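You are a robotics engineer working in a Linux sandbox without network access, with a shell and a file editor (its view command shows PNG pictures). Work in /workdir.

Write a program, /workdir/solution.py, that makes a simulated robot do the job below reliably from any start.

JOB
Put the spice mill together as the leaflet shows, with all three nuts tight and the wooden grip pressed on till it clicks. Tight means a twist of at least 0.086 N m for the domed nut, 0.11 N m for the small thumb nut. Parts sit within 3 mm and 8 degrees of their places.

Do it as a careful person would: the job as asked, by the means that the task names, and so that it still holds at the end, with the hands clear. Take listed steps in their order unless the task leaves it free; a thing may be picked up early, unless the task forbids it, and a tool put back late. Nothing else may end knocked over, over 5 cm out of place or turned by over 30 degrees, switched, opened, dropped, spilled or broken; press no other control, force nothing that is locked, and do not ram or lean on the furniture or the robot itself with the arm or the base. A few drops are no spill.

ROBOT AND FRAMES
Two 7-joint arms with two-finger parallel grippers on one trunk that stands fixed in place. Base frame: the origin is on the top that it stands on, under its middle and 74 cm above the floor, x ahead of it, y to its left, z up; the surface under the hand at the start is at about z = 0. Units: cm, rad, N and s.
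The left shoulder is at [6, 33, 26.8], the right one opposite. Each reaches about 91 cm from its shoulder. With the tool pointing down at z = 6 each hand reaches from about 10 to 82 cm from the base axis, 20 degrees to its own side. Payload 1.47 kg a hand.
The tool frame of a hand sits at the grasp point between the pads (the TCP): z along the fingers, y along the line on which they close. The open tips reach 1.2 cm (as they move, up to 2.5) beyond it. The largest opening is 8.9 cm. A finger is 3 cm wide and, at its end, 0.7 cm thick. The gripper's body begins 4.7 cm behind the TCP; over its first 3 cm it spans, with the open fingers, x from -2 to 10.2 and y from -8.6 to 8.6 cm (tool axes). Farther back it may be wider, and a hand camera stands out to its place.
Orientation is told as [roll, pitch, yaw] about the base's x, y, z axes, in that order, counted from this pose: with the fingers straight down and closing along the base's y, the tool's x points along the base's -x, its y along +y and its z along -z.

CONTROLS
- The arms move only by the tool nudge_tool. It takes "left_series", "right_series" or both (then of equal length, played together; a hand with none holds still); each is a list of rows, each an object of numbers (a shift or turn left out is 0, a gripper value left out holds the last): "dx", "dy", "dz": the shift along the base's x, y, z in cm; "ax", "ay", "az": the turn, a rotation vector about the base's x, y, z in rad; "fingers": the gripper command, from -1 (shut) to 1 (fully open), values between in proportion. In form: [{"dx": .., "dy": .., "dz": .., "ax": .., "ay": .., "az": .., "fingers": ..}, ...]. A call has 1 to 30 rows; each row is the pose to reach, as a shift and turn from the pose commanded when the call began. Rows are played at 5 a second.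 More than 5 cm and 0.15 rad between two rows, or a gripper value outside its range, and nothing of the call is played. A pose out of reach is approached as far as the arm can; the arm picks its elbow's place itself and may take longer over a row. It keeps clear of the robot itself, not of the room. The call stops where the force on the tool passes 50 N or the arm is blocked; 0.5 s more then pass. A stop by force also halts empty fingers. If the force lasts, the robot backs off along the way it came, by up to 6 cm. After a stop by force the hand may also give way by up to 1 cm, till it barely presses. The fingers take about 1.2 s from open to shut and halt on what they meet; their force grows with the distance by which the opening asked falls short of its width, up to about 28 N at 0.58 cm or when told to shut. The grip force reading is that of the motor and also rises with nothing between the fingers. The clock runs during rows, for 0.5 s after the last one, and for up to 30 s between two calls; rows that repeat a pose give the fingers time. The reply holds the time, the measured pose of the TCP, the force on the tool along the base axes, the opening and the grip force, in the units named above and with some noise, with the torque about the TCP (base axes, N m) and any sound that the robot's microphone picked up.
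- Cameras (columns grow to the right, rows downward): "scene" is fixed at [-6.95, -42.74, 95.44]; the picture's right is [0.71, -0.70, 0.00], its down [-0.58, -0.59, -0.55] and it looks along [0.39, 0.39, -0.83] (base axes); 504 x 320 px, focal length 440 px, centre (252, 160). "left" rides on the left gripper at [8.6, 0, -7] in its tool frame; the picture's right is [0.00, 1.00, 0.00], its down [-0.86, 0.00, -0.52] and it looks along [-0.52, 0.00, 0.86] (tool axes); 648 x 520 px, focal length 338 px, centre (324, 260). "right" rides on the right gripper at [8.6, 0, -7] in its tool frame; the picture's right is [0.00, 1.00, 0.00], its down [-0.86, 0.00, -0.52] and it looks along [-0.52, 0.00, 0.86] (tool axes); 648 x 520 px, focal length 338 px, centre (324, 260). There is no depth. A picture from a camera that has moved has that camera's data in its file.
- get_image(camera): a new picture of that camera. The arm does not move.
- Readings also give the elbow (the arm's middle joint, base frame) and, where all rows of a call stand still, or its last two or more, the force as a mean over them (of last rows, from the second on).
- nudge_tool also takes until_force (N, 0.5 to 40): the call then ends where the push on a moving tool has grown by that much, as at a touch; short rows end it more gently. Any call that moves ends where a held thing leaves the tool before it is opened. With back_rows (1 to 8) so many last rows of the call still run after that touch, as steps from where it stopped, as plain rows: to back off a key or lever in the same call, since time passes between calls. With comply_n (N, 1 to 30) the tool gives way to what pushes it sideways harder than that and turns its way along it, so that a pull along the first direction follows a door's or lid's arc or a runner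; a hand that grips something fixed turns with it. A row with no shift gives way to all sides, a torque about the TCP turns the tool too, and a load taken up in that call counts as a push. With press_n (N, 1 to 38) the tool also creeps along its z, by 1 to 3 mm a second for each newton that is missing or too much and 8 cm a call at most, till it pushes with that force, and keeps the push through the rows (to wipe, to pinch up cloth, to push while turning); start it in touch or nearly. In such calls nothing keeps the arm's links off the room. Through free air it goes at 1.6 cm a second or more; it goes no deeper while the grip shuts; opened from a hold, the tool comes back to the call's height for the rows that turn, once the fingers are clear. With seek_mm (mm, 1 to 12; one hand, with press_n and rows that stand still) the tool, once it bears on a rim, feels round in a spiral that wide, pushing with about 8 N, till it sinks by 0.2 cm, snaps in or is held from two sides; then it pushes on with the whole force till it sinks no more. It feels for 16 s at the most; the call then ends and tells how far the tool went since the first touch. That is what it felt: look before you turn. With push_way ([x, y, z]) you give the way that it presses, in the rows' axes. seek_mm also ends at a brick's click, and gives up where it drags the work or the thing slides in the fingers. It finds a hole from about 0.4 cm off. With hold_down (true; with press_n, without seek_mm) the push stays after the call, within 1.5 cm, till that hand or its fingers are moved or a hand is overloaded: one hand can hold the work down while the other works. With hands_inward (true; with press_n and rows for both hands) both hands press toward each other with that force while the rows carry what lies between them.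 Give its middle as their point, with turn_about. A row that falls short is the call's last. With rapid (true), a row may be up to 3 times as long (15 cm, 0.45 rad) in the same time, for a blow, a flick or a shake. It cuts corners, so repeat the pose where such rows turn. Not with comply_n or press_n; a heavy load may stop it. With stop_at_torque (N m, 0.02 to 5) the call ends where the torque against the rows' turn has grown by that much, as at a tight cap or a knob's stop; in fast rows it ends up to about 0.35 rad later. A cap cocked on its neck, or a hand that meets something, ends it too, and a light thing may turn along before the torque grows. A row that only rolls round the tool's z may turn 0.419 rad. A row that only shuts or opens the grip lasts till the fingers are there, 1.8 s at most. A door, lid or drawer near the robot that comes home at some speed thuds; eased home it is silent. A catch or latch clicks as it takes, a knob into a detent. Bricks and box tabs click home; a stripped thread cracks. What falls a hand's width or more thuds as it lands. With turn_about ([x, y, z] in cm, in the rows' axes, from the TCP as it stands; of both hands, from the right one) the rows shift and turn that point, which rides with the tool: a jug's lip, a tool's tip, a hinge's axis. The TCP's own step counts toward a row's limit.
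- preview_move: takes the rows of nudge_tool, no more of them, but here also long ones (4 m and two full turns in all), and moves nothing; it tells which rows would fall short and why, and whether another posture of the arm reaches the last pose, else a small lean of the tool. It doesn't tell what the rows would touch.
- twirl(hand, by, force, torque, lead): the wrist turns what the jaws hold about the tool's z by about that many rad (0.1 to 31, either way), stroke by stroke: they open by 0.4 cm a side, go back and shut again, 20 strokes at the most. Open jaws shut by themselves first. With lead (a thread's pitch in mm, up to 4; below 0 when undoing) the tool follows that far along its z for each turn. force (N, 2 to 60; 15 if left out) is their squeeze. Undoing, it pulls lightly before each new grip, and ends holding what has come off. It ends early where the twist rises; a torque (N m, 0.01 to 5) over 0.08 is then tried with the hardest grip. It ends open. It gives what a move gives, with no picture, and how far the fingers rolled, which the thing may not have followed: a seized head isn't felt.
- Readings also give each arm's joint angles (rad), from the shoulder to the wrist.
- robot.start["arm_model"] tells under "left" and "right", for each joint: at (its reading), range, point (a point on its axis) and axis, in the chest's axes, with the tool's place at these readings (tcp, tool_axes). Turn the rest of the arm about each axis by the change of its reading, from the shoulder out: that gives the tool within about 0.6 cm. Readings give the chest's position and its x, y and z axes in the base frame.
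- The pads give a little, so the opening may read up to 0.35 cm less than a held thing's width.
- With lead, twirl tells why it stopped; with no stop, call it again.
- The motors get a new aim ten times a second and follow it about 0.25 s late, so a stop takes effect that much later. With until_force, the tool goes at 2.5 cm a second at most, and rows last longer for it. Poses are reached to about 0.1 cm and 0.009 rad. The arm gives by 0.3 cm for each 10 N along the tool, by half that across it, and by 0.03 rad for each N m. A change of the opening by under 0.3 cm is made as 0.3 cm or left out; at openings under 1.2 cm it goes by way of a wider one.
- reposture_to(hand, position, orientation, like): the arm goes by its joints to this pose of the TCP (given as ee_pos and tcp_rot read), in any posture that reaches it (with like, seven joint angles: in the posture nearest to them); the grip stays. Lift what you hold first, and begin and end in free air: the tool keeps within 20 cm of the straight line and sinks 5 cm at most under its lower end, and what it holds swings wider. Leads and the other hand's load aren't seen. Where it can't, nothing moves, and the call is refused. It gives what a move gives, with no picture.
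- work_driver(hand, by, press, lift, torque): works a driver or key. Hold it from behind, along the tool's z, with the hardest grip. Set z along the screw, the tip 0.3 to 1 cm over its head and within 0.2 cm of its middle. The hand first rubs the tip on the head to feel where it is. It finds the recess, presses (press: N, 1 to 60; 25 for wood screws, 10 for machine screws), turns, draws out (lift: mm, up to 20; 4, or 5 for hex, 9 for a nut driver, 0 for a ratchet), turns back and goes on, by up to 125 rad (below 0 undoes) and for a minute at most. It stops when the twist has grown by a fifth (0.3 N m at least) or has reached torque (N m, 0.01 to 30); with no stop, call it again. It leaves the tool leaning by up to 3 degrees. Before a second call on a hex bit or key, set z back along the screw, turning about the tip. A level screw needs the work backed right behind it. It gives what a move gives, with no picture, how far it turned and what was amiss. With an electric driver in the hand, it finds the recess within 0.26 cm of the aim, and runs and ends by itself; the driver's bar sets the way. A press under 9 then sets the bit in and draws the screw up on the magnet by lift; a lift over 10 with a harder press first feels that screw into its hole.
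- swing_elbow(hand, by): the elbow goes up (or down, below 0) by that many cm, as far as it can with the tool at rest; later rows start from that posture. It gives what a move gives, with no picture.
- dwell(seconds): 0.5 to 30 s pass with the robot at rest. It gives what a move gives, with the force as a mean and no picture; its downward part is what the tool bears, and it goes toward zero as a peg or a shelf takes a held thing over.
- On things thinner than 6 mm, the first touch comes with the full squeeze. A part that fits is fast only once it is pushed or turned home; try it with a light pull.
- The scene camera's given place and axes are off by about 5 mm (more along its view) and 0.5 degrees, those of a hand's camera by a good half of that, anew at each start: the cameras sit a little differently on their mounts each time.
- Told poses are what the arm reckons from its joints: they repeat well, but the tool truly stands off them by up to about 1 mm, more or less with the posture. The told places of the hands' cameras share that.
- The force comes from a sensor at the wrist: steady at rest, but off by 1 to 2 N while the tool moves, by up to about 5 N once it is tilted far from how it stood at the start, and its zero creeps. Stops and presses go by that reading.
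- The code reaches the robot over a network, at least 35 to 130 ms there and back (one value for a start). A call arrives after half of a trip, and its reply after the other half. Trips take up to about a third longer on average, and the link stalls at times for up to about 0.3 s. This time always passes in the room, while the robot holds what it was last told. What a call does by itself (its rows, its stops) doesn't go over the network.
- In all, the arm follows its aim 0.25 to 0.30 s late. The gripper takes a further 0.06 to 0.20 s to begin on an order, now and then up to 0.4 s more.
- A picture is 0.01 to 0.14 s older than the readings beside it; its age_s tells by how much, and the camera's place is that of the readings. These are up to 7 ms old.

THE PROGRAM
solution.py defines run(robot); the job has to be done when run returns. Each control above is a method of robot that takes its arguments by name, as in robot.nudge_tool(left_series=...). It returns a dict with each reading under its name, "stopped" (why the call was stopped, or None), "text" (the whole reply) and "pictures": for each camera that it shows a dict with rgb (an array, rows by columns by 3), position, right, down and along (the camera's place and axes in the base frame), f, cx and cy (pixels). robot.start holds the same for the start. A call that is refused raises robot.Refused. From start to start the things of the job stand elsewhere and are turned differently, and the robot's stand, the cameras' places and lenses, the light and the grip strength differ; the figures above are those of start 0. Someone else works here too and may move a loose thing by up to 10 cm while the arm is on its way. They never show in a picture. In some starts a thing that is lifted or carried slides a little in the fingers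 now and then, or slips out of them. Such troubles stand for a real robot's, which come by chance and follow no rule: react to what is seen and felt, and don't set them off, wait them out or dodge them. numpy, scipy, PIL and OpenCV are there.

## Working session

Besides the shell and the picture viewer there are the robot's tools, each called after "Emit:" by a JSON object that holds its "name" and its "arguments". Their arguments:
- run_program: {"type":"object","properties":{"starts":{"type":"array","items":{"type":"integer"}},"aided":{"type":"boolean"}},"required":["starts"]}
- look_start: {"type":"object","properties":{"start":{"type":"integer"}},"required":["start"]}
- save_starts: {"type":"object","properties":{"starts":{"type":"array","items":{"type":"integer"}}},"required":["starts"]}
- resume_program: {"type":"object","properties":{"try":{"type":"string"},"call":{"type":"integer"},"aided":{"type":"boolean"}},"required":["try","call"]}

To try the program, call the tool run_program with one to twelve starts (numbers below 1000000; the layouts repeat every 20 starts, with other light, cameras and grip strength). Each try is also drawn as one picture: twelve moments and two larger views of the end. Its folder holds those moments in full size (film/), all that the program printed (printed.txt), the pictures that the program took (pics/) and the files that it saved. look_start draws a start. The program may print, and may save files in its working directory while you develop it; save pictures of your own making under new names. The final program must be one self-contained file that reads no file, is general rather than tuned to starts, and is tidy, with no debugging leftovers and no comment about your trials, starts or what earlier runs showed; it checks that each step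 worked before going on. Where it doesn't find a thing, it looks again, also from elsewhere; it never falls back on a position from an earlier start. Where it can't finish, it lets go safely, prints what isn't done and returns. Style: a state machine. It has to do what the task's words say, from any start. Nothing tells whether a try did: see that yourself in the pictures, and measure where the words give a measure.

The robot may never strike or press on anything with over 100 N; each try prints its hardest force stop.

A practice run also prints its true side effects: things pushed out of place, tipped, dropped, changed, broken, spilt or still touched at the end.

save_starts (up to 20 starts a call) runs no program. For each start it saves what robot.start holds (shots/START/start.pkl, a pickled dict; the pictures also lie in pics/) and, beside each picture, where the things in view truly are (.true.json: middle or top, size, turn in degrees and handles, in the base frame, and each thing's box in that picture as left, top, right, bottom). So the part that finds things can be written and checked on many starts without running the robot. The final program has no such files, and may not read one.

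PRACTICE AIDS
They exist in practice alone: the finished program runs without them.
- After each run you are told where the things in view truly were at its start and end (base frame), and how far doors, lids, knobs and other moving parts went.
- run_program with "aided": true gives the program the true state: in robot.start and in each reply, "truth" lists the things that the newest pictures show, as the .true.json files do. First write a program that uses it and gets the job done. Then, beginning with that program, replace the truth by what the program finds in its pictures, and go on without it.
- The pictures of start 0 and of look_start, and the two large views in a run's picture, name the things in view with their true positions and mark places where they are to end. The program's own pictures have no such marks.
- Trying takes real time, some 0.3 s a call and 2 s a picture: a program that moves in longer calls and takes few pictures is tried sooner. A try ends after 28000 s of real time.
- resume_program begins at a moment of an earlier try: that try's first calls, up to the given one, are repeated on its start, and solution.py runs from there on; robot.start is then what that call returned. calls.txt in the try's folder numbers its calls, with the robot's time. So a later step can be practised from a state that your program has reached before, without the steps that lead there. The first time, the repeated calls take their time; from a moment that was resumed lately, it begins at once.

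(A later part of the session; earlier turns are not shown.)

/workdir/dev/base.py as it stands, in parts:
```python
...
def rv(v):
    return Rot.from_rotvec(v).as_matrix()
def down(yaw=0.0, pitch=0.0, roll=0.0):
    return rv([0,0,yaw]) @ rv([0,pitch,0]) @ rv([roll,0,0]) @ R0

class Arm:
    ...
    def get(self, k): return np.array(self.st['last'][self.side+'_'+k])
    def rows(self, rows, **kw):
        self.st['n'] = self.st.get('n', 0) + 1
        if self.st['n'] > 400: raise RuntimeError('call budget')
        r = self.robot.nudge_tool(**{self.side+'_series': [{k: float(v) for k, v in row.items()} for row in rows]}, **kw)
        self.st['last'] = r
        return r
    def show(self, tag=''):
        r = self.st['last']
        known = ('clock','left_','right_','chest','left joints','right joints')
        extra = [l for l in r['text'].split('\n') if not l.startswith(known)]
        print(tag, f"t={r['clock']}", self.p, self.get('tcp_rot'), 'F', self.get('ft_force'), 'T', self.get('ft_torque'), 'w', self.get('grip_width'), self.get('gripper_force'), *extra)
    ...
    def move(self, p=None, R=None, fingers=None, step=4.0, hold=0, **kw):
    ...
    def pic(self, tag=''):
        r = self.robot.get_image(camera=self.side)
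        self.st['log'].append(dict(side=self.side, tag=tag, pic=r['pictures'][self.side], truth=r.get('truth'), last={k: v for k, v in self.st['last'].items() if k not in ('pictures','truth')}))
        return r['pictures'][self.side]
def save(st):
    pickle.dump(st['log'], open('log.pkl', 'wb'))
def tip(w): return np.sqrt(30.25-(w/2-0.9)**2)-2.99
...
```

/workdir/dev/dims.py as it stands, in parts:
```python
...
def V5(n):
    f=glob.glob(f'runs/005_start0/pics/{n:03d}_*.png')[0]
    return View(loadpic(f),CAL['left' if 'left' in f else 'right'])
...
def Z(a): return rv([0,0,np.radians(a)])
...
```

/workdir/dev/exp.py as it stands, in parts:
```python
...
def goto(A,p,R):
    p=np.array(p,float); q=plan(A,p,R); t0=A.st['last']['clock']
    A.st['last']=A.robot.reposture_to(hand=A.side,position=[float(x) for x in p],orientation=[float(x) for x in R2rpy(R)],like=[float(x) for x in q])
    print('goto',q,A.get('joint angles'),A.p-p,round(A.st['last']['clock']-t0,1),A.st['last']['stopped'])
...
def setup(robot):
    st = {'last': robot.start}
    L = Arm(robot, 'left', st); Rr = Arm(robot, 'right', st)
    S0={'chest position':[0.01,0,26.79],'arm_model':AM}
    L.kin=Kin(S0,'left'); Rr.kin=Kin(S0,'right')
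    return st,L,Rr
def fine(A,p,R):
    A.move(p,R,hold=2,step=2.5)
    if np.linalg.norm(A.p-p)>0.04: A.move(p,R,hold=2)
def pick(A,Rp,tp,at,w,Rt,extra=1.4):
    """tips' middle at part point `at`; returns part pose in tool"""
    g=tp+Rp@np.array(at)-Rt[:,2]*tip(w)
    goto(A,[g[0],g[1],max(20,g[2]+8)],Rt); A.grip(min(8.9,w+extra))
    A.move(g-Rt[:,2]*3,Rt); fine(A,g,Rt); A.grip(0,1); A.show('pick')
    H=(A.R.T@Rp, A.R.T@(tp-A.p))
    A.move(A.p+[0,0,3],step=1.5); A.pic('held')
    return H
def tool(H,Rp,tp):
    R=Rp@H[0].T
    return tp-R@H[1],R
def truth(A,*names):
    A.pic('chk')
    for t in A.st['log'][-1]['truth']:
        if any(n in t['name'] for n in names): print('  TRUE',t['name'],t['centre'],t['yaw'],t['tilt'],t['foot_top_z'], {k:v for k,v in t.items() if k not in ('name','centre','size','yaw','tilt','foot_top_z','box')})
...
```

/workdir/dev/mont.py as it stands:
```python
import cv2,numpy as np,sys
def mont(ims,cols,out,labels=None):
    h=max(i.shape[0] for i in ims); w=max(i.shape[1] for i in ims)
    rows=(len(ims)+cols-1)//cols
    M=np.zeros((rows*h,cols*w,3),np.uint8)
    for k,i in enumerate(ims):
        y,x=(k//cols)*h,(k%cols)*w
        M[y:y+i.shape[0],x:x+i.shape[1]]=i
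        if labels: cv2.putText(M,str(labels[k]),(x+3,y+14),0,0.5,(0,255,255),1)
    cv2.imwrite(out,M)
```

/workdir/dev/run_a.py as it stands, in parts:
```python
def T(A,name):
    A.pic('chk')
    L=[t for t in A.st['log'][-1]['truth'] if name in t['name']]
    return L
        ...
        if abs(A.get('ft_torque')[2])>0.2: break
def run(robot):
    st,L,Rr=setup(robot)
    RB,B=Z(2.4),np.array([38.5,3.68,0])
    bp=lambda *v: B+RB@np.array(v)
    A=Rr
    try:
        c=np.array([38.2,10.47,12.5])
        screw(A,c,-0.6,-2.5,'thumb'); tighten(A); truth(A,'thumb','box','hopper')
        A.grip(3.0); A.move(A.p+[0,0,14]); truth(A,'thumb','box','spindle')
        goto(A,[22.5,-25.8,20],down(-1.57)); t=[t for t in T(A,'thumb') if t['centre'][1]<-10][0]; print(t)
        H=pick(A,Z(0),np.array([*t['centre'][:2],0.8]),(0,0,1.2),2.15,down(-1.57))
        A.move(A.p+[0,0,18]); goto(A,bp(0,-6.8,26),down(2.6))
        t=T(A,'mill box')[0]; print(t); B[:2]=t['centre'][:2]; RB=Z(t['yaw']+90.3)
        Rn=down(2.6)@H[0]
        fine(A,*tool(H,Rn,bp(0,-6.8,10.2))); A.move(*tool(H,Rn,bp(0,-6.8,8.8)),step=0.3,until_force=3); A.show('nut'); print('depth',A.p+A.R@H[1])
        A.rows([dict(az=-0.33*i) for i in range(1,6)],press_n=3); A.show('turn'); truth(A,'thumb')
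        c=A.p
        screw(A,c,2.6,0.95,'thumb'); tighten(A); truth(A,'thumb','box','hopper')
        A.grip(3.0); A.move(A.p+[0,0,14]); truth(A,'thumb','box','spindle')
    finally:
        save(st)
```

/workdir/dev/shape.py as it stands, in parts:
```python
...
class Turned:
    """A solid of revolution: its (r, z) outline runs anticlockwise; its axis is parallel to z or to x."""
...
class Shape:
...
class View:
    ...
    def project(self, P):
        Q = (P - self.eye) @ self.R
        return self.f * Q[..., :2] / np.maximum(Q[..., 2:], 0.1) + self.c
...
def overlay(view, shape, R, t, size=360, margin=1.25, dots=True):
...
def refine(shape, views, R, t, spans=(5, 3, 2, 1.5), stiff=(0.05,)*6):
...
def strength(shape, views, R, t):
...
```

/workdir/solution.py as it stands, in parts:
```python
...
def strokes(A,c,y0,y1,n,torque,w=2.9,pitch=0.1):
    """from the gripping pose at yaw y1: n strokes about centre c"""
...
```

```bash
cd /workdir; tail -n 3 runs/013_start0/calls.txt; python3 -c "
import json
for t in json.load(open('shots/0/pics/000_scene.true.json'))['things'] if isinstance(json.load(open('shots/0/pics/000_scene.true.json')),dict) else json.load(open('shots/0/pics/000_scene.true.json')): print(t)
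"; ls shots/0/pics; sed -n 1,80p dev/dims.py
```

```text
195 382.7 s nudge_tool
196 384.1 s nudge_tool
197 384.2 s get_image
{'name': 'spice mill box', 'centre': [38.5, 3.7, 4.8], 'size': [17.6, 13.0, 9.5], 'yaw': -88.0, 'tilt': 0, 'foot_top_z': [0.0, 9.5], 'box': [212, 105, 295, 185]}
{'name': 'spice drawer', 'centre': [25.6, 20.5, 2.4], 'size': [5.6, 11.0, 3.2], 'yaw': -90.0, 'tilt': 0, 'foot_top_z': [0.8, 4.0], 'box': [154, 117, 195, 155]}
{'name': 'mill spindle', 'centre': [41.5, 19.3, 7.4], 'size': [1.2, 1.2, 13.3], 'yaw': -90.0, 'tilt': 0, 'foot_top_z': [0.8, 14.1], 'box': [215, 76, 222, 106]}
{'name': 'cone burr', 'centre': [43.4, 24.7, 1.8], 'size': [3.1, 3.1, 2.0], 'yaw': 61.0, 'tilt': 0, 'foot_top_z': [0.8, 2.8], 'box': [207, 89, 217, 101]}
{'name': 'ring burr', 'centre': [43.9, 38.1, 1.6], 'size': [4.8, 6.2, 2.0], 'yaw': 84.0, 'tilt': 18, 'foot_top_z': [-0.1, 3.4], 'box': [174, 62, 193, 78]}
{'name': 'red hopper', 'centre': [28.0, 32.0, 3.3], 'size': [15.8, 7.8, 5.0], 'yaw': 0.0, 'tilt': 0, 'foot_top_z': [0.8, 5.8], 'box': [128, 90, 178, 131]}
{'name': 'hopper cover', 'centre': [33.4, -34.5, 1.9], 'size': [7.8, 7.8, 2.6], 'yaw': 5.0, 'tilt': 11, 'foot_top_z': [-0.2, 4.1], 'box': [342, 243, 376, 279]}
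{'name': 'spacer collar', 'centre': [27.6, -20.4, 1.3], 'size': [2.6, 2.6, 1.0], 'yaw': 171.0, 'tilt': 0, 'foot_top_z': [0.8, 1.8], 'box': [289, 231, 300, 243]}
{'name': 'iron crank', 'centre': [45.0, -28.3, 2.0], 'size': [10.6, 2.2, 2.4], 'yaw': -2.0, 'tilt': 0, 'foot_top_z': [0.8, 3.2], 'box': [350, 194, 384, 228]}
{'name': 'crank washer', 'centre': [22.5, -15.0, 2.0], 'size': [2.3, 2.3, 0.3], 'yaw': -90.0, 'tilt': 0, 'foot_top_z': [1.8, 2.1], 'box': [257, 230, 267, 240]}
{'name': 'small thumb nut', 'centre': [22.5, -25.8, 1.8], 'size': [2.2, 2.2, 2.0], 'yaw': -90.0, 'tilt': 0, 'foot_top_z': [0.8, 2.8], 'box': [292, 261, 303, 272]}
{'name': 'small thumb nut', 'centre': [26.2, -29.9, 1.8], 'size': [2.2, 2.2, 2.0], 'yaw': 74.0, 'tilt': 0, 'foot_top_z': [0.8, 2.8], 'box': [318, 263, 328, 274]}
{'name': 'domed nut', 'centre': [47.4, -16.2, 1.6], 'size': [2.6, 2.6, 2.2], 'yaw': -80.0, 'tilt': 32, 'foot_top_z': [-0.2, 3.4], 'box': [328, 168, 339, 179]}
{'name': 'wooden crank grip', 'centre': [44.2, -35.5, 1.3], 'size': [2.6, 2.6, 3.5], 'yaw': -98.0, 'tilt': 88, 'foot_top_z': [-0.6, 3.2], 'box': [384, 225, 400, 239]}
{'name': 'spice mill leaflet', 'centre': [58.4, 9.3, 13.3], 'size': [42.0, 19.3, 26.5], 'yaw': -91.0, 'tilt': 0, 'foot_top_z': [0.0, 26.5], 'box': [214, 0, 380, 162]}
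{'name': 'burr board', 'centre': [32.5, 26.5, 1.9], 'size': [22.0, 28.0, 3.8], 'yaw': -90.0, 'tilt': 0, 'foot_top_z': [0.0, 3.8], 'box': [114, 69, 241, 169]}
000_left.json
000_left.png
000_left.true.json
000_right.json
000_right.png
000_right.true.json
000_scene.json
000_scene.png
000_scene.true.json
import sys; sys.path.insert(0,'dev')
from base import *
from shape import *
from mont import *
import glob
def loadpic(f):
    p=json.load(open(f[:-4]+'.json')); p['rgb']=cv2.imread(f)[:,:,::-1].copy(); return p
CAL={'left':np.array([0.085,-0.13,-0.02,-0.0013,0.002,-0.0007]),'right':np.array([0.2,0.22,0.4,0.0017,0.004,0.001])}
def V5(n):
    f=glob.glob(f'runs/005_start0/pics/{n:03d}_*.png')[0]
    return View(loadpic(f),CAL['left' if 'left' in f else 'right'])
def tube(ri,ro,z0,z1,**k): return Turned([(ri,z0),(ro,z0),(ro,z1),(ri,z1)],**k)
def fitdims(make,d,items,free,rounds=3):
    for it in range(rounds):
        sh=make(**d)
        for x in items: x[1],x[2]=refine(sh,x[0],x[1],x[2],spans=(5,3,2,1.5) if it==0 else (2,1.5))
        for k in free:
            cand=d[k]+np.array([-4,-3,-2,-1,0,1,2,3,4])*(0.05 if it==0 else 0.015)
            sc=[np.mean([strength(make(**{**d,k:c}),x[0],x[1],x[2]) for x in items]) for c in cand]
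            d[k]=round(float(cand[np.argmax(sc)]),3)
    print(make.__name__,d,[ (x[2].round(2),x[1][:,2].round(2),round(np.degrees(np.arctan2(x[1][1,0],x[1][0,0])),1)) for x in items])
    return make(**d)
def Z(a): return rv([0,0,np.radians(a)])
if __name__=='__main__':
    ims=[]
    def box(hx,hy,top,ri,ro,hs,slot,rh,sy,rp,hp,ow,o0,o1,pl):
        return Shape([Block((-hx,hx),(-hy,hy),(0,top)),Block((-6.5,6.5),(-8.8,8.8),(0,pl)),tube(ri,ro,top-0.1,top+hs)]+
          [Turned([(0,top-.1),(rp,top-.1),(rp,top+hp),(.3,top+hp),(.3,9.5),(0,9.5)],at=(0,s*sy,0)) for s in (-1,1)],
          [Block((-4,4),(-slot,slot),(top,top+2)),Block((-7,4),(-ow,ow),(o0,o1)),Block((-.01,.01),(-.01,.01),(0,.01))],gap=0.3,reach=16)
    log=pickle.load(open('runs/006_start0/log.pkl','rb'))
    vs=[V5(n) for n in (3,5,8,12)]+[View(log[i]['pic'],CAL[log[i]['side']]) for i in (1,2,3,9,10,11)]
    it=[[vs,Z(2),np.array([38.5,3.7,0])]]
    d=dict(hx=6,hy=8.3,top=7.2,ri=2.5,ro=3.2,hs=0.7,slot=0.4,rh=0.65,sy=6.8,rp=1.0,hp=0.8,ow=3,o0=1.0,o1=4.4,pl=1.0)
    sh=fitdims(box,d,it,[k for k in d if k!='rh'],4)
    ims=[overlay(v,sh,*it[0][1:],size=640,margin=1.05) for v in (vs[0],vs[1],vs[2],vs[-1])]
    mont(ims,2,'m1.png')
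```

```bash
cd /workdir; cat > /tmp/a.py <<'EOF'
import sys; sys.path.insert(0,'dev')
from dims import *
grip=Shape([Turned([(0.3,0),(0.8,0),(1.28,1.18),(1.28,2.6),(0.98,3.2),(0.39,3.5),(0,3.5),(0,1.5),(0.3,1.5)])])
dome=Shape([Turned([(0.3,0),(1.28,0),(1.28,1.05),(1.15,1.05),(1.05,1.5),(0.75,1.95),(0.3,2.2),(0,2.2),(0,1),(0.3,1)])])
vs=[V5(int(f.split('/')[-1][:3])) for f in sorted(glob.glob('runs/005_start0/pics/*.png'))[3:]]
ims=[]
for sh,c,h,tilt in ((grip,[44.2,-35.5,1.3],1.75,88),(dome,[47.4,-16.2,1.6],1.1,32)):
    c=np.array(c)
    V=[v for v in vs if (np.abs(v.project(c)-v.c)<[280,220]).all() and np.linalg.norm(v.eye-c)<30]
    best=[]
    for a in range(0,360,30):
        R=Z(a)@rv([0,np.radians(tilt),0]); R,t=refine(sh,V,R,c-R[:,2]*h); best.append((strength(sh,V,R,t),a,R,t))
    s,a,R,t=max(best,key=lambda b:b[0]); print(len(V),s,R[:,2],t,t+R[:,2]*h)
    ims+=[overlay(v,sh,R,t,size=300,margin=1.6) for v in V[:4]]
mont(ims,4,'m1.png')
EOF
python3 /tmp/a.py
```

```text
6 0.3101530163242668 [-0.98  0.17  0.06] [ 45.92 -35.91   1.22] [ 44.2  -35.6    1.32]
4 0.3475443407619919 [0.51 0.06 0.86] [ 46.79 -16.28   0.64] [ 47.35 -16.21   1.59]
```

View /workdir/m1.png

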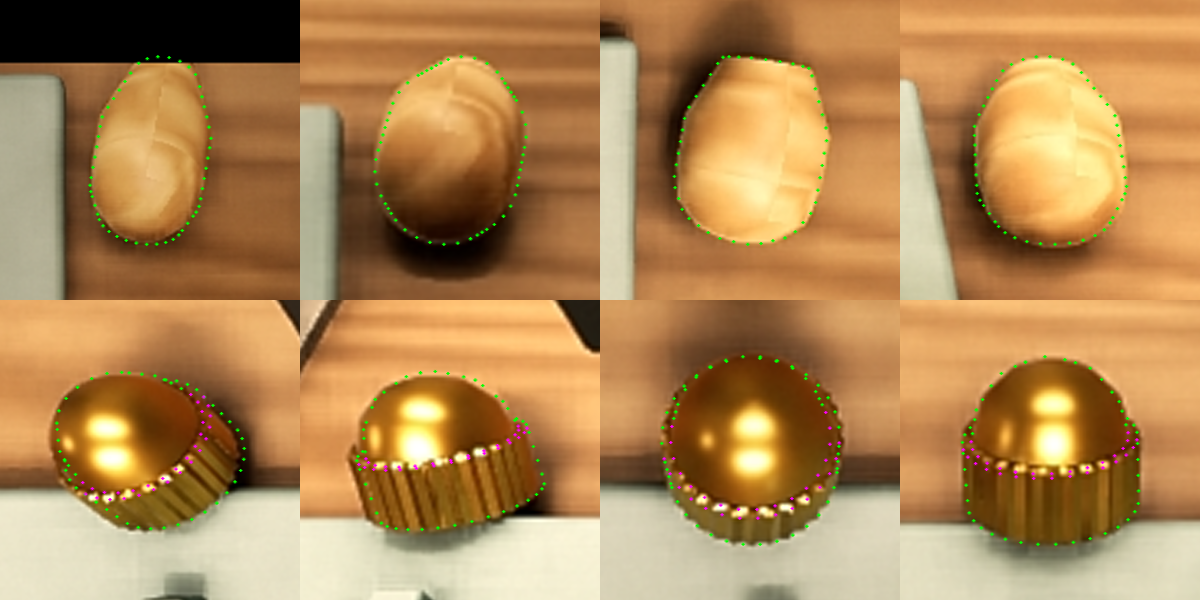

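```bash
cd /workdir; python3 - <<'EOF'
s=open('dev/run_a.py').read()
s=s[:s.index('def run(robot)')]
open('dev/run_lib.py','w').write(s)
EOF
cat > dev/run_b.py <<'EOF'
def frame(a):
    a=np.array(a)/np.linalg.norm(a); k=np.cross([0,0,1],a); return rv(k/np.linalg.norm(k)*np.arccos(a[2]))
def put(A,H,Rp,bp,z0,z1,name,w,f=4):
    A.move(A.p+[0,0,18]); goto(A,*tool(H,Rp,bp(0,0,z0+2.5))); fine(A,*tool(H,Rp,bp(0,0,z0))); A.pic('before')
    A.move(*tool(H,Rp,bp(0,0,z1)),step=0.5,until_force=f); A.show(name); print('depth',A.p+A.R@H[1])
    if w: A.grip(w); A.move(A.p+[0,0,8]); truth(A,name,'box','spindle')
def run(robot):
    st,L,Rr=setup(robot)
    RB,B=Z(3),np.array([38.35,3.72,0])
    bp=lambda *v: B+RB@np.array(v)
    A=Rr
    try:
        Rp=rv([0.2,0,0]); tp=np.array([33.35,-34.2,0.65])
        H=pick(A,Rp,tp,(0,0,1.6),2.35,Rp@down(-0.6))
        put(A,H,RB,bp,18.7,12,'cover',3.2)
        H=pick(A,Z(0),np.array([27.56,-20.44,0.8]),(0,0,0.2),2.6,down(-0.6))
        put(A,H,RB,bp,18.6,14,'collar',3.4)
        H=pick(A,Z(-1.5),np.array([40.75,-28.23,0.8]),(0.3,0,0.15),2.2,down(np.radians(-1.5)))
        RC=Z(2-90)
        put(A,H,RC,bp,18.6,15,'crank',0,3); truth(A,'crank','spindle')
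        for a in (0.15,-0.3,0.15):
            A.rows([dict(az=a*i/4) for i in range(1,5)],press_n=3,turn_about=[float(x) for x in A.R@H[1]]); A.show('wiggle'); print('depth',A.p+A.R@H[1]); truth(A,'iron crank','spindle')
        A.grip(3.2); A.move(A.p+[0,0,8]); truth(A,'iron crank','spindle','box')
        H=pick(A,Z(0),np.array([22.5,-15.0,1.8]),(0,0,-0.1),2.3,down(-0.6))
        put(A,H,RB,bp,18.7,16.5,'washer',3.2,3)
        Rp=frame([0.51,0.06,0.86]); tp=np.array([46.8,-16.24,0.64])
        H=pick(A,Rp,tp,(0,0,0.25),2.56,Rp@down(0))
        A.move(A.p+[-3,0,5]); A.move(*tool(H,Z(0),np.array([35,-22,2.0]))); A.move(*tool(H,Z(0),np.array([35,-22,0.5])),step=0.5,until_force=3); A.show('down'); A.grip(3.6); A.move(A.p+[0,0,6])
        t=T(A,'domed')[0]; print(t)
        H=pick(A,Z(0),np.array([*t['centre'][:2],0.8]),(0,0,0.25),2.56,down(-0.3))
        put(A,H,Z(0),bp,18.7,17,'domed',0,3)
        A.rows([dict(az=-0.4*i) for i in range(1,10)],press_n=3); A.show('turn'); truth(A,'domed','iron crank','spindle')
    finally:
        save(st)
EOF
cat dev/base.py dev/exp.py dev/run_lib.py dev/run_b.py > solution.py
```

```text
(no output)
```

Emit:
{"name": "resume_program", "arguments": {"try": "013_start0", "call": 196, "aided": true}}

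```text
start 0: the program ran to its end; ended at 519 s after 104 calls; force stops 0; side effects: spice top nut is still touched; picture: runs/014_start0/film.png
truly, at the start (base frame, cm): spice mill box middle [38.5, 3.7, 4.8], turned -88.0 degrees; spice drawer middle [25.6, 20.5, 2.4], turned -90.0 degrees; mill spindle middle [41.5, 19.3, 7.4], turned -90.0 degrees; cone burr middle [43.4, 24.7, 1.8], turned 61.0 degrees; ring burr middle [43.9, 38.1, 1.6], turned 84.0 degrees; red hopper middle [28.0, 32.0, 3.3], turned 0.0 degrees; hopper cover middle [33.4, -34.5, 1.9], turned 5.0 degrees; spacer collar middle [27.6, -20.4, 1.3], turned 171.0 degrees; iron crank middle [45.0, -28.3, 2.0], turned -2.0 degrees; crank washer middle [22.5, -15.0, 2.0], turned -90.0 degrees; small thumb nut middle [22.5, -25.8, 1.8], turned -90.0 degrees; small thumb nut middle [26.2, -29.9, 1.8], turned 74.0 degrees; domed nut middle [47.4, -16.2, 1.6], turned -80.0 degrees; wooden crank grip middle [44.2, -35.5, 1.3], turned -98.0 degrees; spice mill leaflet middle [58.4, 9.3, 13.3], turned -91.0 degrees; burr board middle [32.5, 26.5, 1.9], turned -90.0 degrees
truly, at the end (base frame, cm): spice mill box middle [38.4, 3.8, 4.8], turned -87.0 degrees; red hopper middle [38.4, 3.7, 10.5], turned -87.0 degrees; hopper cover middle [38.4, 3.7, 13.7], turned -4.0 degrees; spacer collar middle [38.4, 3.8, 15.5], turned 166.0 degrees; iron crank middle [38.2, -0.5, 16.9], turned -93.0 degrees; crank washer middle [38.4, 3.7, 17.3], turned -82.0 degrees; small thumb nut middle [38.7, -3.0, 9.5], turned 32.0 degrees; small thumb nut middle [38.0, 10.6, 9.5], turned 58.0 degrees; domed nut middle [38.4, 3.7, 19.0], turned 77.0 degrees; wooden crank grip middle [44.2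, -35.5, 1.3], turned -98.0 degrees; spice mill leaflet middle [59.0, 9.8, 13.3], turned -90.0 degrees; burr board middle [32.5, 26.5, 1.9], turned -90.0 degrees; crank board middle [32.5, -22.5, 1.3], turned -90.0 degrees; yellow napkin middle [59.1, 47.2, 2.1], its own corners [[64.1, 57.1, 0.6], [58.9, 49.1, 0.1], [58.2, 37.3, 0.1], [59.7, 49.0, 6.4]], 17% lying open
78.6 [38.38  3.71 20.43] [-0.   -0.01 -0.54] F [ 0.6 -0.7 -0.1] T [0.07 0.07 0.01] w 2.23 28.0 stopped in row 4 (right hand): the force on the tool changed by as much as was asked; the commanded pose now lies on the row's line, as far along as the tool got
depth [38.4   3.71 18.02]
  TRUE spice mill box [38.4, 3.8, 4.8] -87.0 0 [0.0, 9.5] {}
  TRUE mill spindle [38.4, 3.7, 11.5] -89.0 1 [4.9, 18.2] {}
  TRUE crank washer [38.4, 3.6, 17.3] -95.0 6 [17.0, 17.6] {}
goto [ 0.27  0.42  0.07  1.56  0.09  1.69 -2.82] [ 0.27  0.42  0.07  1.56  0.09  1.69 -2.82] [-0.01 -0.05  0.03] 2.1 None
pick t=489.7 [ 48.23 -16.1    3.07] [-0.08  0.53 -0.02] F [ 0.8 -0.3  0.5] T [ 0.07  0.03 -0.05] w 2.55 28.4
STOP t=495.1 [ 35.03 -22.     3.65] [-0.01 -0.01 -0.  ] F [ 0.5 -0.4 -0.5] T [0.06 0.07 0.01] w 2.52 28.2 stopped in row 4 (right hand): the force on the tool changed by as much as was asked; the commanded pose now lies on the row's line, as far along as the tool got
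down t=495.1 [ 35.03 -22.     3.65] [-0.01 -0.01 -0.  ] F [ 0.5 -0.4 -0.5] T [0.06 0.07 0.01] w 2.52 28.2 stopped in row 4 (right hand): the force on the tool changed by as much as was asked; the commanded pose now lies on the row's line, as far along as the tool got
{'name': 'domed nut', 'centre': [35.0, -22.0, 1.9], 'size': [2.6, 2.6, 2.2], 'yaw': -76.0, 'tilt': 0, 'foot_top_z': [0.8, 3.1]}
goto [ 0.37 -0.53 -0.01  2.61 -0.01  1.06 -2.47] [ 0.39 -0.53 -0.03  2.61 -0.02  1.06 -2.46] [ 0.03 -0.02  0.08] 1.3 None
pick t=505.7 [ 35.06 -21.98   3.51] [-0.   -0.01 -0.3 ] F [ 0.  -0.4  0.2] T [0.05 0.05 0.01] w 2.61 28.2
goto [ 0.77  0.06  0.08  1.94 -0.01  1.14 -1.98] [ 0.7   0.06  0.15  1.94 -0.02  1.15 -1.98] [ 0.07 -0.06  0.05] 2.4 None
STOP t=515.6 [38.46  3.65 20.63] [-0.   -0.01 -0.3 ] F [ 0.4 -0.6  0.2] T [ 0.07 -0.05  0.01] w 2.61 27.7 stopped in row 4 (right hand): the force on the tool changed by as much as was asked; the commanded pose now lies on the row's line, as far along as the tool got
domed t=515.6 [38.46  3.65 20.63] [-0.   -0.01 -0.3 ] F [ 0.4 -0.6  0.2] T [ 0.07 -0.05  0.01] w 2.61 27.7 stopped in row 4 (right hand): the force on the tool changed by as much as was asked; the commanded pose now lies on the row's line, as far along as the tool got
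depth [38.41  3.63 17.92]
turn t=518.4 [38.42  3.71 20.58] [ 0.   -0.    2.38] F [-0.1 -3.4  3. ] T [-0.1   0.05  0.02] w 2.61 28.1
  TRUE iron crank [38.2, -0.5, 16.9] -93.0 6 [15.2, 18.6] {}
  TRUE domed nut [38.4, 3.7, 19.0] 77.0 0 [17.9, 20.1] {}
```

```bash
cd /workdir; cut -c1-170 runs/014_start0/printed.txt | grep -v 'mill box\|^goto\|^STOP'; tail -n 3 runs/014_start0/calls.txt
```

```text
pick t=396.6 [ 33.35 -35.09   4.66] [ 0.17  0.12 -0.59] F [-0.1 -0.7  0.5] T [0.02 0.03 0.01] w 2.35 28.0
cover t=408.9 [38.33  3.7  16.39] [ 0.01  0.   -0.56] F [ 0.3 -0.6 -1.1] T [0.09 0.04 0.02] w 2.41 27.6 stopped in row 14 (right hand): the force on the tool changed by a
depth [38.33  3.77 12.28]
  TRUE mill spindle [38.4, 3.7, 11.5] -89.0 0 [4.9, 18.2] {}
  TRUE hopper cover [38.4, 3.7, 13.7] -4.0 0 [12.4, 15.0] {}
pick t=419.6 [ 27.59 -20.4    3.49] [ 0.  -0.  -0.6] F [ 0.5 -0.5  0.3] T [0.07 0.05 0.01] w 2.61 27.6
collar t=430.6 [38.4   3.74 18.58] [-0.   -0.01 -0.55] F [ 0.5 -0.7  0.4] T [0.05 0.03 0.02] w 2.61 27.9 stopped in row 8 (right hand): the force on the tool changed by a
depth [38.37  3.69 15.89]
  TRUE mill spindle [38.4, 3.7, 11.5] -89.0 0 [4.9, 18.2] {}
  TRUE spacer collar [38.4, 3.7, 15.5] 170.0 0 [15.0, 16.0] {}
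pick t=442.3 [ 41.09 -28.22   3.49] [ 0.   -0.   -0.03] F [-0.1 -0.9  0.4] T [ 0.05 -0.02 -0.03] w 2.2 27.7
crank t=454.3 [38.43  3.39 18.69] [-0.    0.   -1.54] F [0.8 0.  0.5] T [0.06 0.06 0.  ] w 2.2 27.7 stopped in row 8 (right hand): the force on the tool changed by as muc
depth [38.39  3.74 16.  ]
  TRUE mill spindle [38.4, 3.7, 11.5] -89.0 0 [4.9, 18.2] {}
  TRUE iron crank [38.5, -0.5, 17.2] -88.0 1 [15.9, 18.5] {}
  TRUE crank washer [22.5, -15.0, 2.0] -90.0 0 [1.8, 2.1] {}
  TRUE wooden crank grip [44.2, -35.5, 1.3] -98.0 88 [-0.6, 3.2] {}
  TRUE crank board [32.5, -22.5, 1.3] -90.0 0 [0.0, 2.5] {}
wiggle t=455.8 [38.51  3.39 18.68] [-0.01  0.   -1.39] F [ 1.2 -1.5  2.8] T [ 0.04 -0.02  0.  ] w 2.2 27.8
depth [38.41  3.73 15.99]
  TRUE mill spindle [38.4, 3.7, 11.5] -83.0 0 [4.9, 18.2] {}
  TRUE iron crank [39.2, -0.4, 17.2] -80.0 1 [15.9, 18.5] {}
wiggle t=457.3 [38.38  3.38 18.67] [-0.   -0.01 -1.69] F [ 2.4 -1.5  1.2] T [ 0.01 -0.07  0.  ] w 2.2 28.0
depth [38.39  3.71 15.98]
  TRUE mill spindle [38.4, 3.7, 11.5] -93.0 0 [4.9, 18.2] {}
  TRUE iron crank [37.9, -0.5, 17.2] -97.0 0 [16.0, 18.4] {}
wiggle t=458.8 [38.42  3.35 18.67] [-0.    0.   -1.54] F [ 1.8 -0.3  2.6] T [ 0.13 -0.04 -0.01] w 2.2 27.4
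depth [38.38  3.7  15.98]
  TRUE mill spindle [38.4, 3.7, 11.5] -92.0 0 [4.9, 18.2] {}
  TRUE iron crank [38.5, -0.5, 17.2] -88.0 1 [15.9, 18.5] {}
  TRUE mill spindle [38.4, 3.7, 11.5] -89.0 1 [4.9, 18.2] {}
  TRUE iron crank [38.4, -0.6, 16.8] -89.0 7 [15.0, 18.6] {}
pick t=468.6 [ 22.48 -15.     4.21] [ 0.   -0.01 -0.59] F [ 0.  -0.3  0.4] T [0.07 0.   0.02] w 2.23 27.6
washer t=478.6 [38.38  3.71 20.43] [-0.   -0.01 -0.54] F [ 0.6 -0.7 -0.1] T [0.07 0.07 0.01] w 2.23 28.0 stopped in row 4 (right hand): the force on the tool changed by a
depth [38.4   3.71 18.02]
  TRUE mill spindle [38.4, 3.7, 11.5] -89.0 1 [4.9, 18.2] {}
  TRUE crank washer [38.4, 3.6, 17.3] -95.0 6 [17.0, 17.6] {}
pick t=489.7 [ 48.23 -16.1    3.07] [-0.08  0.53 -0.02] F [ 0.8 -0.3  0.5] T [ 0.07  0.03 -0.05] w 2.55 28.4
down t=495.1 [ 35.03 -22.     3.65] [-0.01 -0.01 -0.  ] F [ 0.5 -0.4 -0.5] T [0.06 0.07 0.01] w 2.52 28.2 stopped in row 4 (right hand): the force on the tool changed by 
{'name': 'domed nut', 'centre': [35.0, -22.0, 1.9], 'size': [2.6, 2.6, 2.2], 'yaw': -76.0, 'tilt': 0, 'foot_top_z': [0.8, 3.1]}
pick t=505.7 [ 35.06 -21.98   3.51] [-0.   -0.01 -0.3 ] F [ 0.  -0.4  0.2] T [0.05 0.05 0.01] w 2.61 28.2
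domed t=515.6 [38.46  3.65 20.63] [-0.   -0.01 -0.3 ] F [ 0.4 -0.6  0.2] T [ 0.07 -0.05  0.01] w 2.61 27.7 stopped in row 4 (right hand): the force on the tool changed by
depth [38.41  3.63 17.92]
turn t=518.4 [38.42  3.71 20.58] [ 0.   -0.    2.38] F [-0.1 -3.4  3. ] T [-0.1   0.05  0.02] w 2.61 28.1
  TRUE iron crank [38.2, -0.5, 16.9] -93.0 6 [15.2, 18.6] {}
  TRUE domed nut [38.4, 3.7, 19.0] 77.0 0 [17.9, 20.1] {}
298 515.6 s nudge_tool
299 518.4 s nudge_tool
300 518.5 s get_image
```

View /workdir/runs/014_start0/film.png

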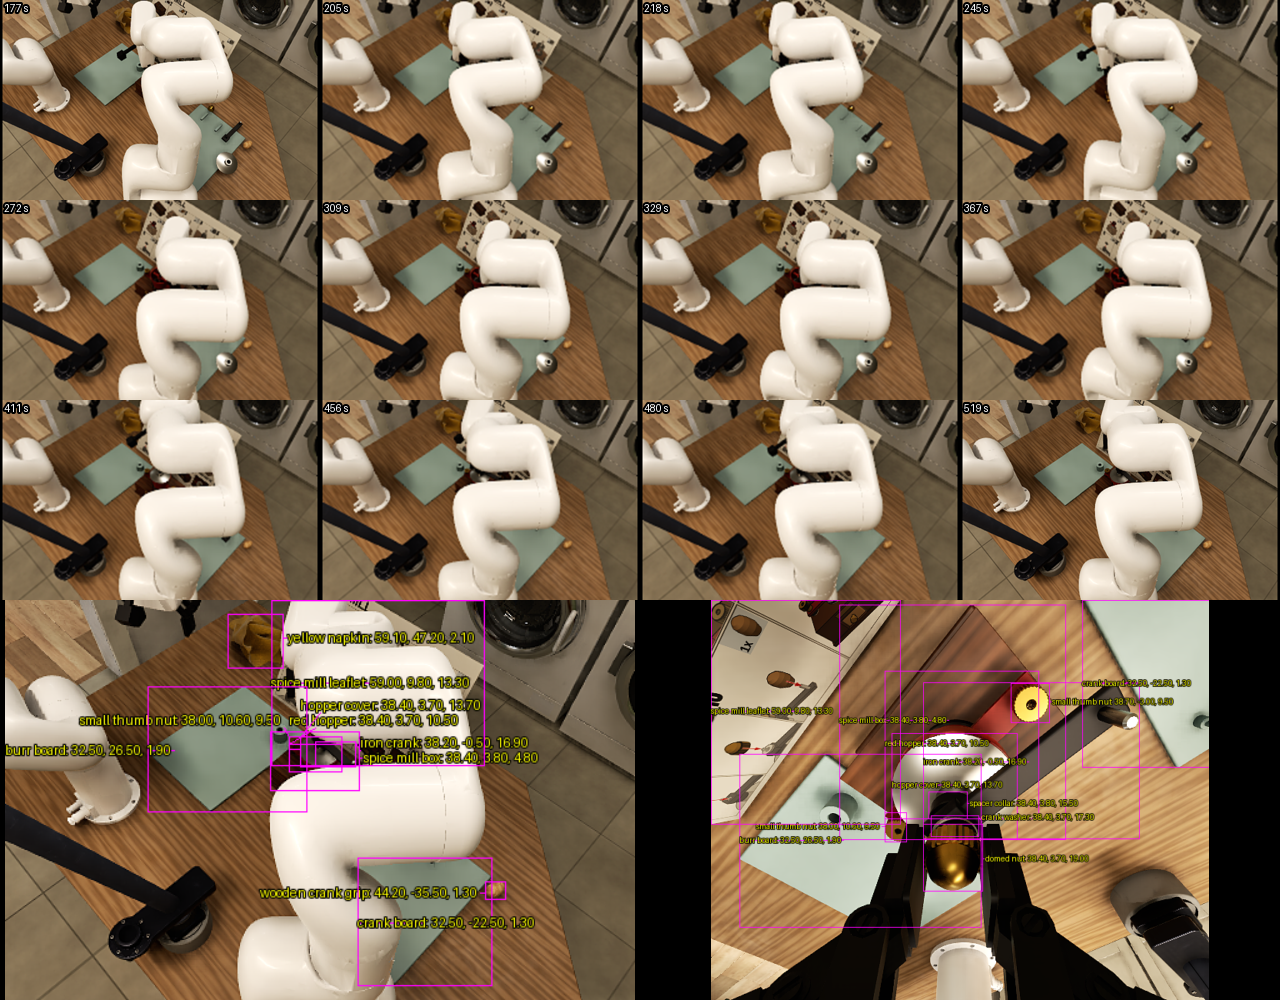

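```bash
cd /workdir; cat > dev/run_c.py <<'EOF'
def frame(a):
    a=np.array(a)/np.linalg.norm(a); k=np.cross([0,0,1],a); return rv(k/np.linalg.norm(k)*np.arccos(a[2]))
def run(robot):
    st,L,Rr=setup(robot)
    RB,B=Z(3),np.array([38.38,3.72,0])
    bp=lambda *v: B+RB@np.array(v)
    try:
        A=Rr
        A.rows([dict(az=-0.4*i) for i in range(1,6)],press_n=3); A.show('turn')
        A.grip(3.6); A.move(A.p+[0,0,8]); truth(A,'domed','iron crank')
        Rh=RB@down(np.pi/2,0)  # camera on the -y side
        Rh=RB@rv([1.0,0,0])@down(np.pi/2)
        g=bp(0,-8.3,15.3)-Rh[:,2]*tip(4)
        goto(A,g+[0,-5,9],Rh); A.grip(4); A.move(g+[0,-3,3],Rh); fine(A,g,Rh); A.show('cage'); truth(A,'iron crank')
        A=L
        goto(A,bp(0,0,26),down(2.4)); A.grip(3.6); c=bp(0,0,20.5); fine(A,c,down(2.4)); A.show('on')
        for k in range(18):
            r=strokes(A,c,2.4,0.0,1,5,3.5); A.show('stroke'); print(Rr.get('ft_force'))
            c[:2]+=0.008*A.get('ft_force')[:2]
            if k%3==0 or abs(A.get('ft_torque')[2])>0.05: truth(A,'domed','iron crank','box')
            if abs(A.get('ft_torque')[2])>0.1: break
        for k in range(5):
            A.rows([dict(az=-0.03),dict(az=-0.06),dict(az=-0.06),dict(az=-0.06)]); A.show('tight'); print(Rr.get('ft_force'))
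        A.grip(3.6); A.move(A.p+[0,0,8]); truth(A,'domed','iron crank','box','washer')
        goto(A,[30,25,30],down(0))
        A=Rr; A.grip(1.9); A.grip(3); A.move(g+[0,-3,6]); truth(A,'iron crank')
    finally:
        save(st)
EOF
cat dev/base.py dev/exp.py dev/run_lib.py dev/run_c.py > solution.py
```

```text
(no output)
```

Emit:
{"name": "resume_program", "arguments": {"try": "014_start0", "call": 299, "aided": true}}

```text
start 0: the program ran to its end; ended at 610 s after 51 calls; force stops 1, the hardest at 50 N; side effects: none; picture: runs/015_start0/film.png
truly, at the start (base frame, cm): spice mill box middle [38.5, 3.7, 4.8], turned -88.0 degrees; spice drawer middle [25.6, 20.5, 2.4], turned -90.0 degrees; mill spindle middle [41.5, 19.3, 7.4], turned -90.0 degrees; cone burr middle [43.4, 24.7, 1.8], turned 61.0 degrees; ring burr middle [43.9, 38.1, 1.6], turned 84.0 degrees; red hopper middle [28.0, 32.0, 3.3], turned 0.0 degrees; hopper cover middle [33.4, -34.5, 1.9], turned 5.0 degrees; spacer collar middle [27.6, -20.4, 1.3], turned 171.0 degrees; iron crank middle [45.0, -28.3, 2.0], turned -2.0 degrees; crank washer middle [22.5, -15.0, 2.0], turned -90.0 degrees; small thumb nut middle [22.5, -25.8, 1.8], turned -90.0 degrees; small thumb nut middle [26.2, -29.9, 1.8], turned 74.0 degrees; domed nut middle [47.4, -16.2, 1.6], turned -80.0 degrees; wooden crank grip middle [44.2, -35.5, 1.3], turned -98.0 degrees; spice mill leaflet middle [58.4, 9.3, 13.3], turned -91.0 degrees; burr board middle [32.5, 26.5, 1.9], turned -90.0 degrees
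truly, at the end (base frame, cm): spice mill box middle [38.4, 4.2, 4.8], turned -86.0 degrees; spice drawer middle [36.3, 3.9, 2.8], turned -86.0 degrees; ring burr middle [38.3, 4.1, 8.2], turned 93.0 degrees; red hopper middle [38.4, 4.1, 10.5], turned -86.0 degrees; hopper cover middle [38.4, 4.1, 13.7], turned -3.0 degrees; spacer collar middle [38.4, 4.0, 15.5], turned 176.0 degrees; iron crank middle [38.2, -0.2, 17.2], turned -93.0 degrees; crank washer middle [38.4, 4.0, 17.2], turned 107.0 degrees; small thumb nut middle [38.8, -2.6, 9.5], turned 33.0 degrees; small thumb nut middle [37.8, 11.0, 9.5], turned 59.0 degrees; domed nut middle [38.4, 3.9, 18.5], turned -85.0 degrees; crank board middle [32.5, -22.5, 1.3], turned -90.0 degrees; burr board middle [32.5, 26.5, 1.9], turned -90.0 degrees; spice mill leaflet middle [59.0, 9.8, 13.3], turned -90.0 degrees
 2.52 27.5 stops so far: 1, the hardest at 50 N
[-0.2 -2.8  4.4]
  TRUE spice mill box [38.4, 4.2, 4.8] -86.0 0 [0.0, 9.5] {}
  TRUE iron crank [38.6, -0.3, 16.9] -88.0 4 [15.3, 18.5] {}
  TRUE domed nut [38.4, 3.9, 18.5] -135.0 1 [17.4, 19.7] {}
stroke t=585.1 [38.46  3.85 20.01] [ 0.01 -0.01 -0.  ] F [2.  0.7 0.5] T [ 0.11 -0.1   0.08] w 2.61 27.9 stops so far: 1, the hardest at 50 N
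[-0.2 -2.8  4.2]
  TRUE spice mill box [38.4, 4.2, 4.8] -86.0 0 [0.0, 9.5] {}
  TRUE iron crank [38.6, -0.3, 17.0] -87.0 3 [15.5, 18.5] {}
  TRUE domed nut [38.4, 3.9, 18.5] 87.0 1 [17.3, 19.7] {}
stroke t=589.0 [38.5   3.88 20.03] [ 0.01 -0.01  0.  ] F [4.6 0.9 0.2] T [ 0.07 -0.18  0.08] w 2.52 28.0 stops so far: 1, the hardest at 50 N
[-0.2 -2.7  4.1]
  TRUE spice mill box [38.4, 4.2, 4.8] -86.0 0 [0.0, 9.5] {}
  TRUE iron crank [38.6, -0.2, 17.1] -87.0 2 [15.7, 18.5] {}
  TRUE domed nut [38.3, 3.9, 18.5] -45.0 1 [17.3, 19.6] {}
stroke t=593.8 [38.25  3.93 19.93] [ 0.01 -0.    0.  ] F [-1.7  2.7  1.1] T [ 0.13 -0.09  0.21] w 2.61 27.7 stops so far: 1, the hardest at 50 N
[-1.5 -5.5  1.7]
  TRUE spice mill box [38.4, 4.2, 4.8] -86.0 0 [0.0, 9.5] {}
  TRUE iron crank [38.2, -0.1, 17.2] -96.0 2 [15.9, 18.5] {}
  TRUE domed nut [38.7, 4.0, 18.5] -88.0 2 [17.3, 19.6] {}
tight t=595.4 [38.23  3.94 19.92] [ 0.01 -0.   -0.06] F [-2.6  5.1  2.2] T [ 0.15 -0.09  0.16] w 2.55 28.4 stops so far: 1, the hardest at 50 N
[-0.6 -5.1  1.1]
tight t=596.9 [38.22  3.97 19.92] [ 0.01  0.   -0.13] F [-1.2  3.7  1.8] T [ 0.15 -0.09  0.08] w 2.55 28.1 stops so far: 1, the hardest at 50 N
[-0.1 -4.6  0.7]
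tight t=598.3 [38.26  3.98 19.91] [ 0.01 -0.   -0.18] F [-1.3  3.4  1.5] T [ 0.06 -0.11  0.14] w 2.52 28.2 stops so far: 1, the hardest at 50 N
[-0.5 -5.   0.7]
tight t=599.7 [38.28  4.02 19.92] [ 0.01 -0.   -0.23] F [-1.5  3.6  1.7] T [ 0.06 -0.09  0.26] w 2.52 27.7 stops so far: 1, the hardest at 50 N
[-1.7 -5.5  1.6]
tight t=601.1 [38.3   4.02 19.92] [ 0.01 -0.   -0.29] F [-2.   6.   2.6] T [ 0.05 -0.06  0.32] w 2.52 28.0 stops so far: 1, the hardest at 50 N
[-2.3 -6.4  1.5]
  TRUE spice mill box [38.4, 4.2, 4.8] -86.0 0 [0.0, 9.5] {}
  TRUE iron crank [38.3, -0.1, 17.2] -95.0 2 [15.9, 18.5] {}
  TRUE crank washer [38.6, 4.2, 17.2] 105.0 2 [17.0, 17.4] {}
  TRUE domed nut [38.6, 4.1, 18.5] -87.0 2 [17.3, 19.6] {}
goto [ 0.63 -0.82 -0.21  2.48 -0.15  1.47 -2.64] [ 0.65 -0.82 -0.22  2.48 -0.16  1.47 -2.63] [ 0.03 -0.01  0.02] 1.6 None
  TRUE iron crank [38.2, -0.2, 17.2] -93.0 1 [15.8, 18.5] {}
```

```bash
cd /workdir; cut -c1-250 runs/015_start0/printed.txt | grep -v 'mill box' | head -50; tail -n 3 runs/015_start0/calls.txt
```

```text
turn t=520.0 [38.47  3.72 20.55] [ 0.   -0.    0.94] F [-0.4 -3.   2.7] T [-0.01  0.11  0.01] w 2.61 27.9 right hand out of reach, approached as far as the arm can: row 4 (row 4: joint 7 at its end (1 is at the shoulder); short by 0.0 cm and 0.157 ra
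  TRUE iron crank [38.0, -0.5, 16.9] -96.0 6 [15.2, 18.6] {}
  TRUE domed nut [38.4, 3.7, 19.0] -6.0 0 [17.8, 20.1] {}
goto [ 0.07 -0.34  0.02  2.54  1.11  1.22  1.03] [ 0.08 -0.34  0.01  2.54  1.12  1.22  1.02] [-0.   -0.05 -0.03] 3.2 None
cage t=531.0 [38.96 -6.66 16.66] [-0.   -0.99  1.63] F [-1.1 -8.3  3. ] T [-0.2  0.1  0.2] w 4.09 1.8
  TRUE iron crank [37.9, -0.5, 16.4] -98.0 15 [13.9, 18.9] {}
goto [ 0.74 -0.13 -0.    2.09 -0.    1.18 -0.01] [ 0.71 -0.13  0.02  2.09  0.    1.19 -0.01] [-0.05 -0.02  0.04] 3.9 None
on t=539.4 [38.41  3.73 20.53] [-0.   0.   2.4] F [-0.5  0.   0.4] T [ 0.01 -0.08  0.01] w 3.6 0.1
stroke t=542.2 [38.6   3.63 20.49] [-0.   -0.01 -0.  ] F [ 6.3 -2.1  0.4] T [-0.02 -0.13  0.03] w 2.52 27.8
[-0.9 -6.2  4.1]
  TRUE iron crank [37.8, -0.5, 16.4] -98.0 16 [13.8, 18.9] {}
  TRUE domed nut [38.4, 3.7, 19.0] 135.0 0 [17.9, 20.2] {}
stroke t=546.1 [38.47  3.71 20.45] [ 0.   -0.01 -0.  ] F [ 6.6 -1.7  0.5] T [ 0.03 -0.17  0.01] w 2.61 28.3
[-0.4 -5.7  3.7]
stroke t=550.2 [38.51  3.92 20.35] [ 0.   -0.01  0.79] F [1.3 0.7 0.3] T [ 0.09 -0.08  0.01] w 2.52 27.8 stops so far: 1, the hardest at 50 N stopped in row 16 (right hand): the force on the tool passed its limit at 50 N (the readings are from after 
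[ 0.5 -2.4  2.1]
stroke t=553.8 [38.4   3.79 20.34] [ 0.01  0.   -0.  ] F [-1.9  2.3  1.4] T [0.16 0.02 0.01] w 2.52 28.0 stops so far: 1, the hardest at 50 N
[ 0.3 -3.5  1.7]
  TRUE iron crank [37.8, -0.3, 16.5] -99.0 13 [14.1, 18.9] {}
  TRUE domed nut [38.6, 3.8, 18.9] 104.0 2 [17.7, 20.1] {}
stroke t=557.6 [38.37  3.76 20.33] [ 0.01  0.   -0.  ] F [-4.9  4.1  2. ] T [0.11 0.06 0.04] w 2.52 27.7 stops so far: 1, the hardest at 50 N
[ 0.2 -4.4  2.5]
stroke t=561.7 [38.48  3.71 20.23] [ 0.01 -0.    0.  ] F [-2.9  3.1  1.5] T [0.04 0.05 0.08] w 2.61 27.7 stops so far: 1, the hardest at 50 N
[-0.9 -5.8  3.8]
  TRUE iron crank [37.9, -0.4, 16.5] -100.0 12 [14.2, 18.8] {}
  TRUE domed nut [38.6, 3.8, 18.8] 180.0 2 [17.6, 20.0] {}
stroke t=565.6 [38.51  3.72 20.28] [ 0.01 -0.    0.  ] F [-0.9  4.   2. ] T [ 0.26 -0.04 -0.01] w 2.52 27.9 stops so far: 1, the hardest at 50 N
[ 0.8 -5.4  3.7]
  TRUE iron crank [37.9, -0.4, 16.6] -99.0 10 [14.4, 18.7] {}
  TRUE domed nut [38.5, 3.8, 18.7] 45.0 2 [17.5, 19.9] {}
stroke t=569.6 [38.39  3.81 20.15] [ 0.01 -0.   -0.01] F [-0.7  3.1  1.2] T [0.24 0.02 0.02] w 2.61 27.7 stops so far: 1, the hardest at 50 N
[ 0.3 -2.7  4. ]
stroke t=573.4 [38.41  3.8  20.17] [ 0.01 -0.01  0.01] F [-0.3  3.5  1.1] T [0.21 0.01 0.08] w 2.52 28.0 stops so far: 1, the hardest at 50 N
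[-0.4 -3.1  4.8]
  TRUE iron crank [38.5, -0.4, 16.8] -90.0 7 [14.9, 18.6] {}
  TRUE domed nut [38.4, 3.9, 18.6] 136.0 2 [17.5, 19.8] {}
stroke t=577.3 [38.41  3.83 20.11] [ 0.01 -0.   -0.  ] F [0.  0.  0.3] T [ 0.04 -0.01  0.07] w 2.61 27.9 stops so far: 1, the hardest at 50 N
[-0.4 -2.9  4.7]
  TRUE iron crank [38.5, -0.3, 16.9] -89.0 6 [15.1, 18.6] {}
  TRUE domed nut [38.4, 3.9, 18.6] -1.0 1 [17.4, 19.7] {}
stroke t=581.2 [38.43  3.84 20.14] [ 0.01 -0.    0.  ] F [-0.2 -0.5  0.3] T [ 0.06 -0.07  0.07] w 2.52 27.5 stops so far: 1, the hardest at 50 N
[-0.2 -2.8  4.4]
  TRUE iron crank [38.6, -0.3, 16.9] -88.0 4 [15.3, 18.5] {}
  TRUE domed nut [38.4, 3.9, 18.5] -135.0 1 [17.4, 19.7] {}
stroke t=585.1 [38.46  3.85 20.01] [ 0.01 -0.01 -0.  ] F [2.  0.7 0.5] T [ 0.11 -0.1   0.08] w 2.61 27.9 stops so far: 1, the hardest at 50 N
[-0.2 -2.8  4.2]
  TRUE iron crank [38.6, -0.3, 17.0] -87.0 3 [15.5, 18.5] {}
  TRUE domed nut [38.4, 3.9, 18.5] 87.0 1 [17.3, 19.7] {}
stroke t=589.0 [38.5   3.88 20.03] [ 0.01 -0.01  0.  ] F [4.6 0.9 0.2] T [ 0.07 -0.18  0.08] w 2.52 28.0 stops so far: 1, the hardest at 50 N
[-0.2 -2.7  4.1]
348 609.3 s nudge_tool
349 610.3 s nudge_tool
350 610.3 s get_image
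```

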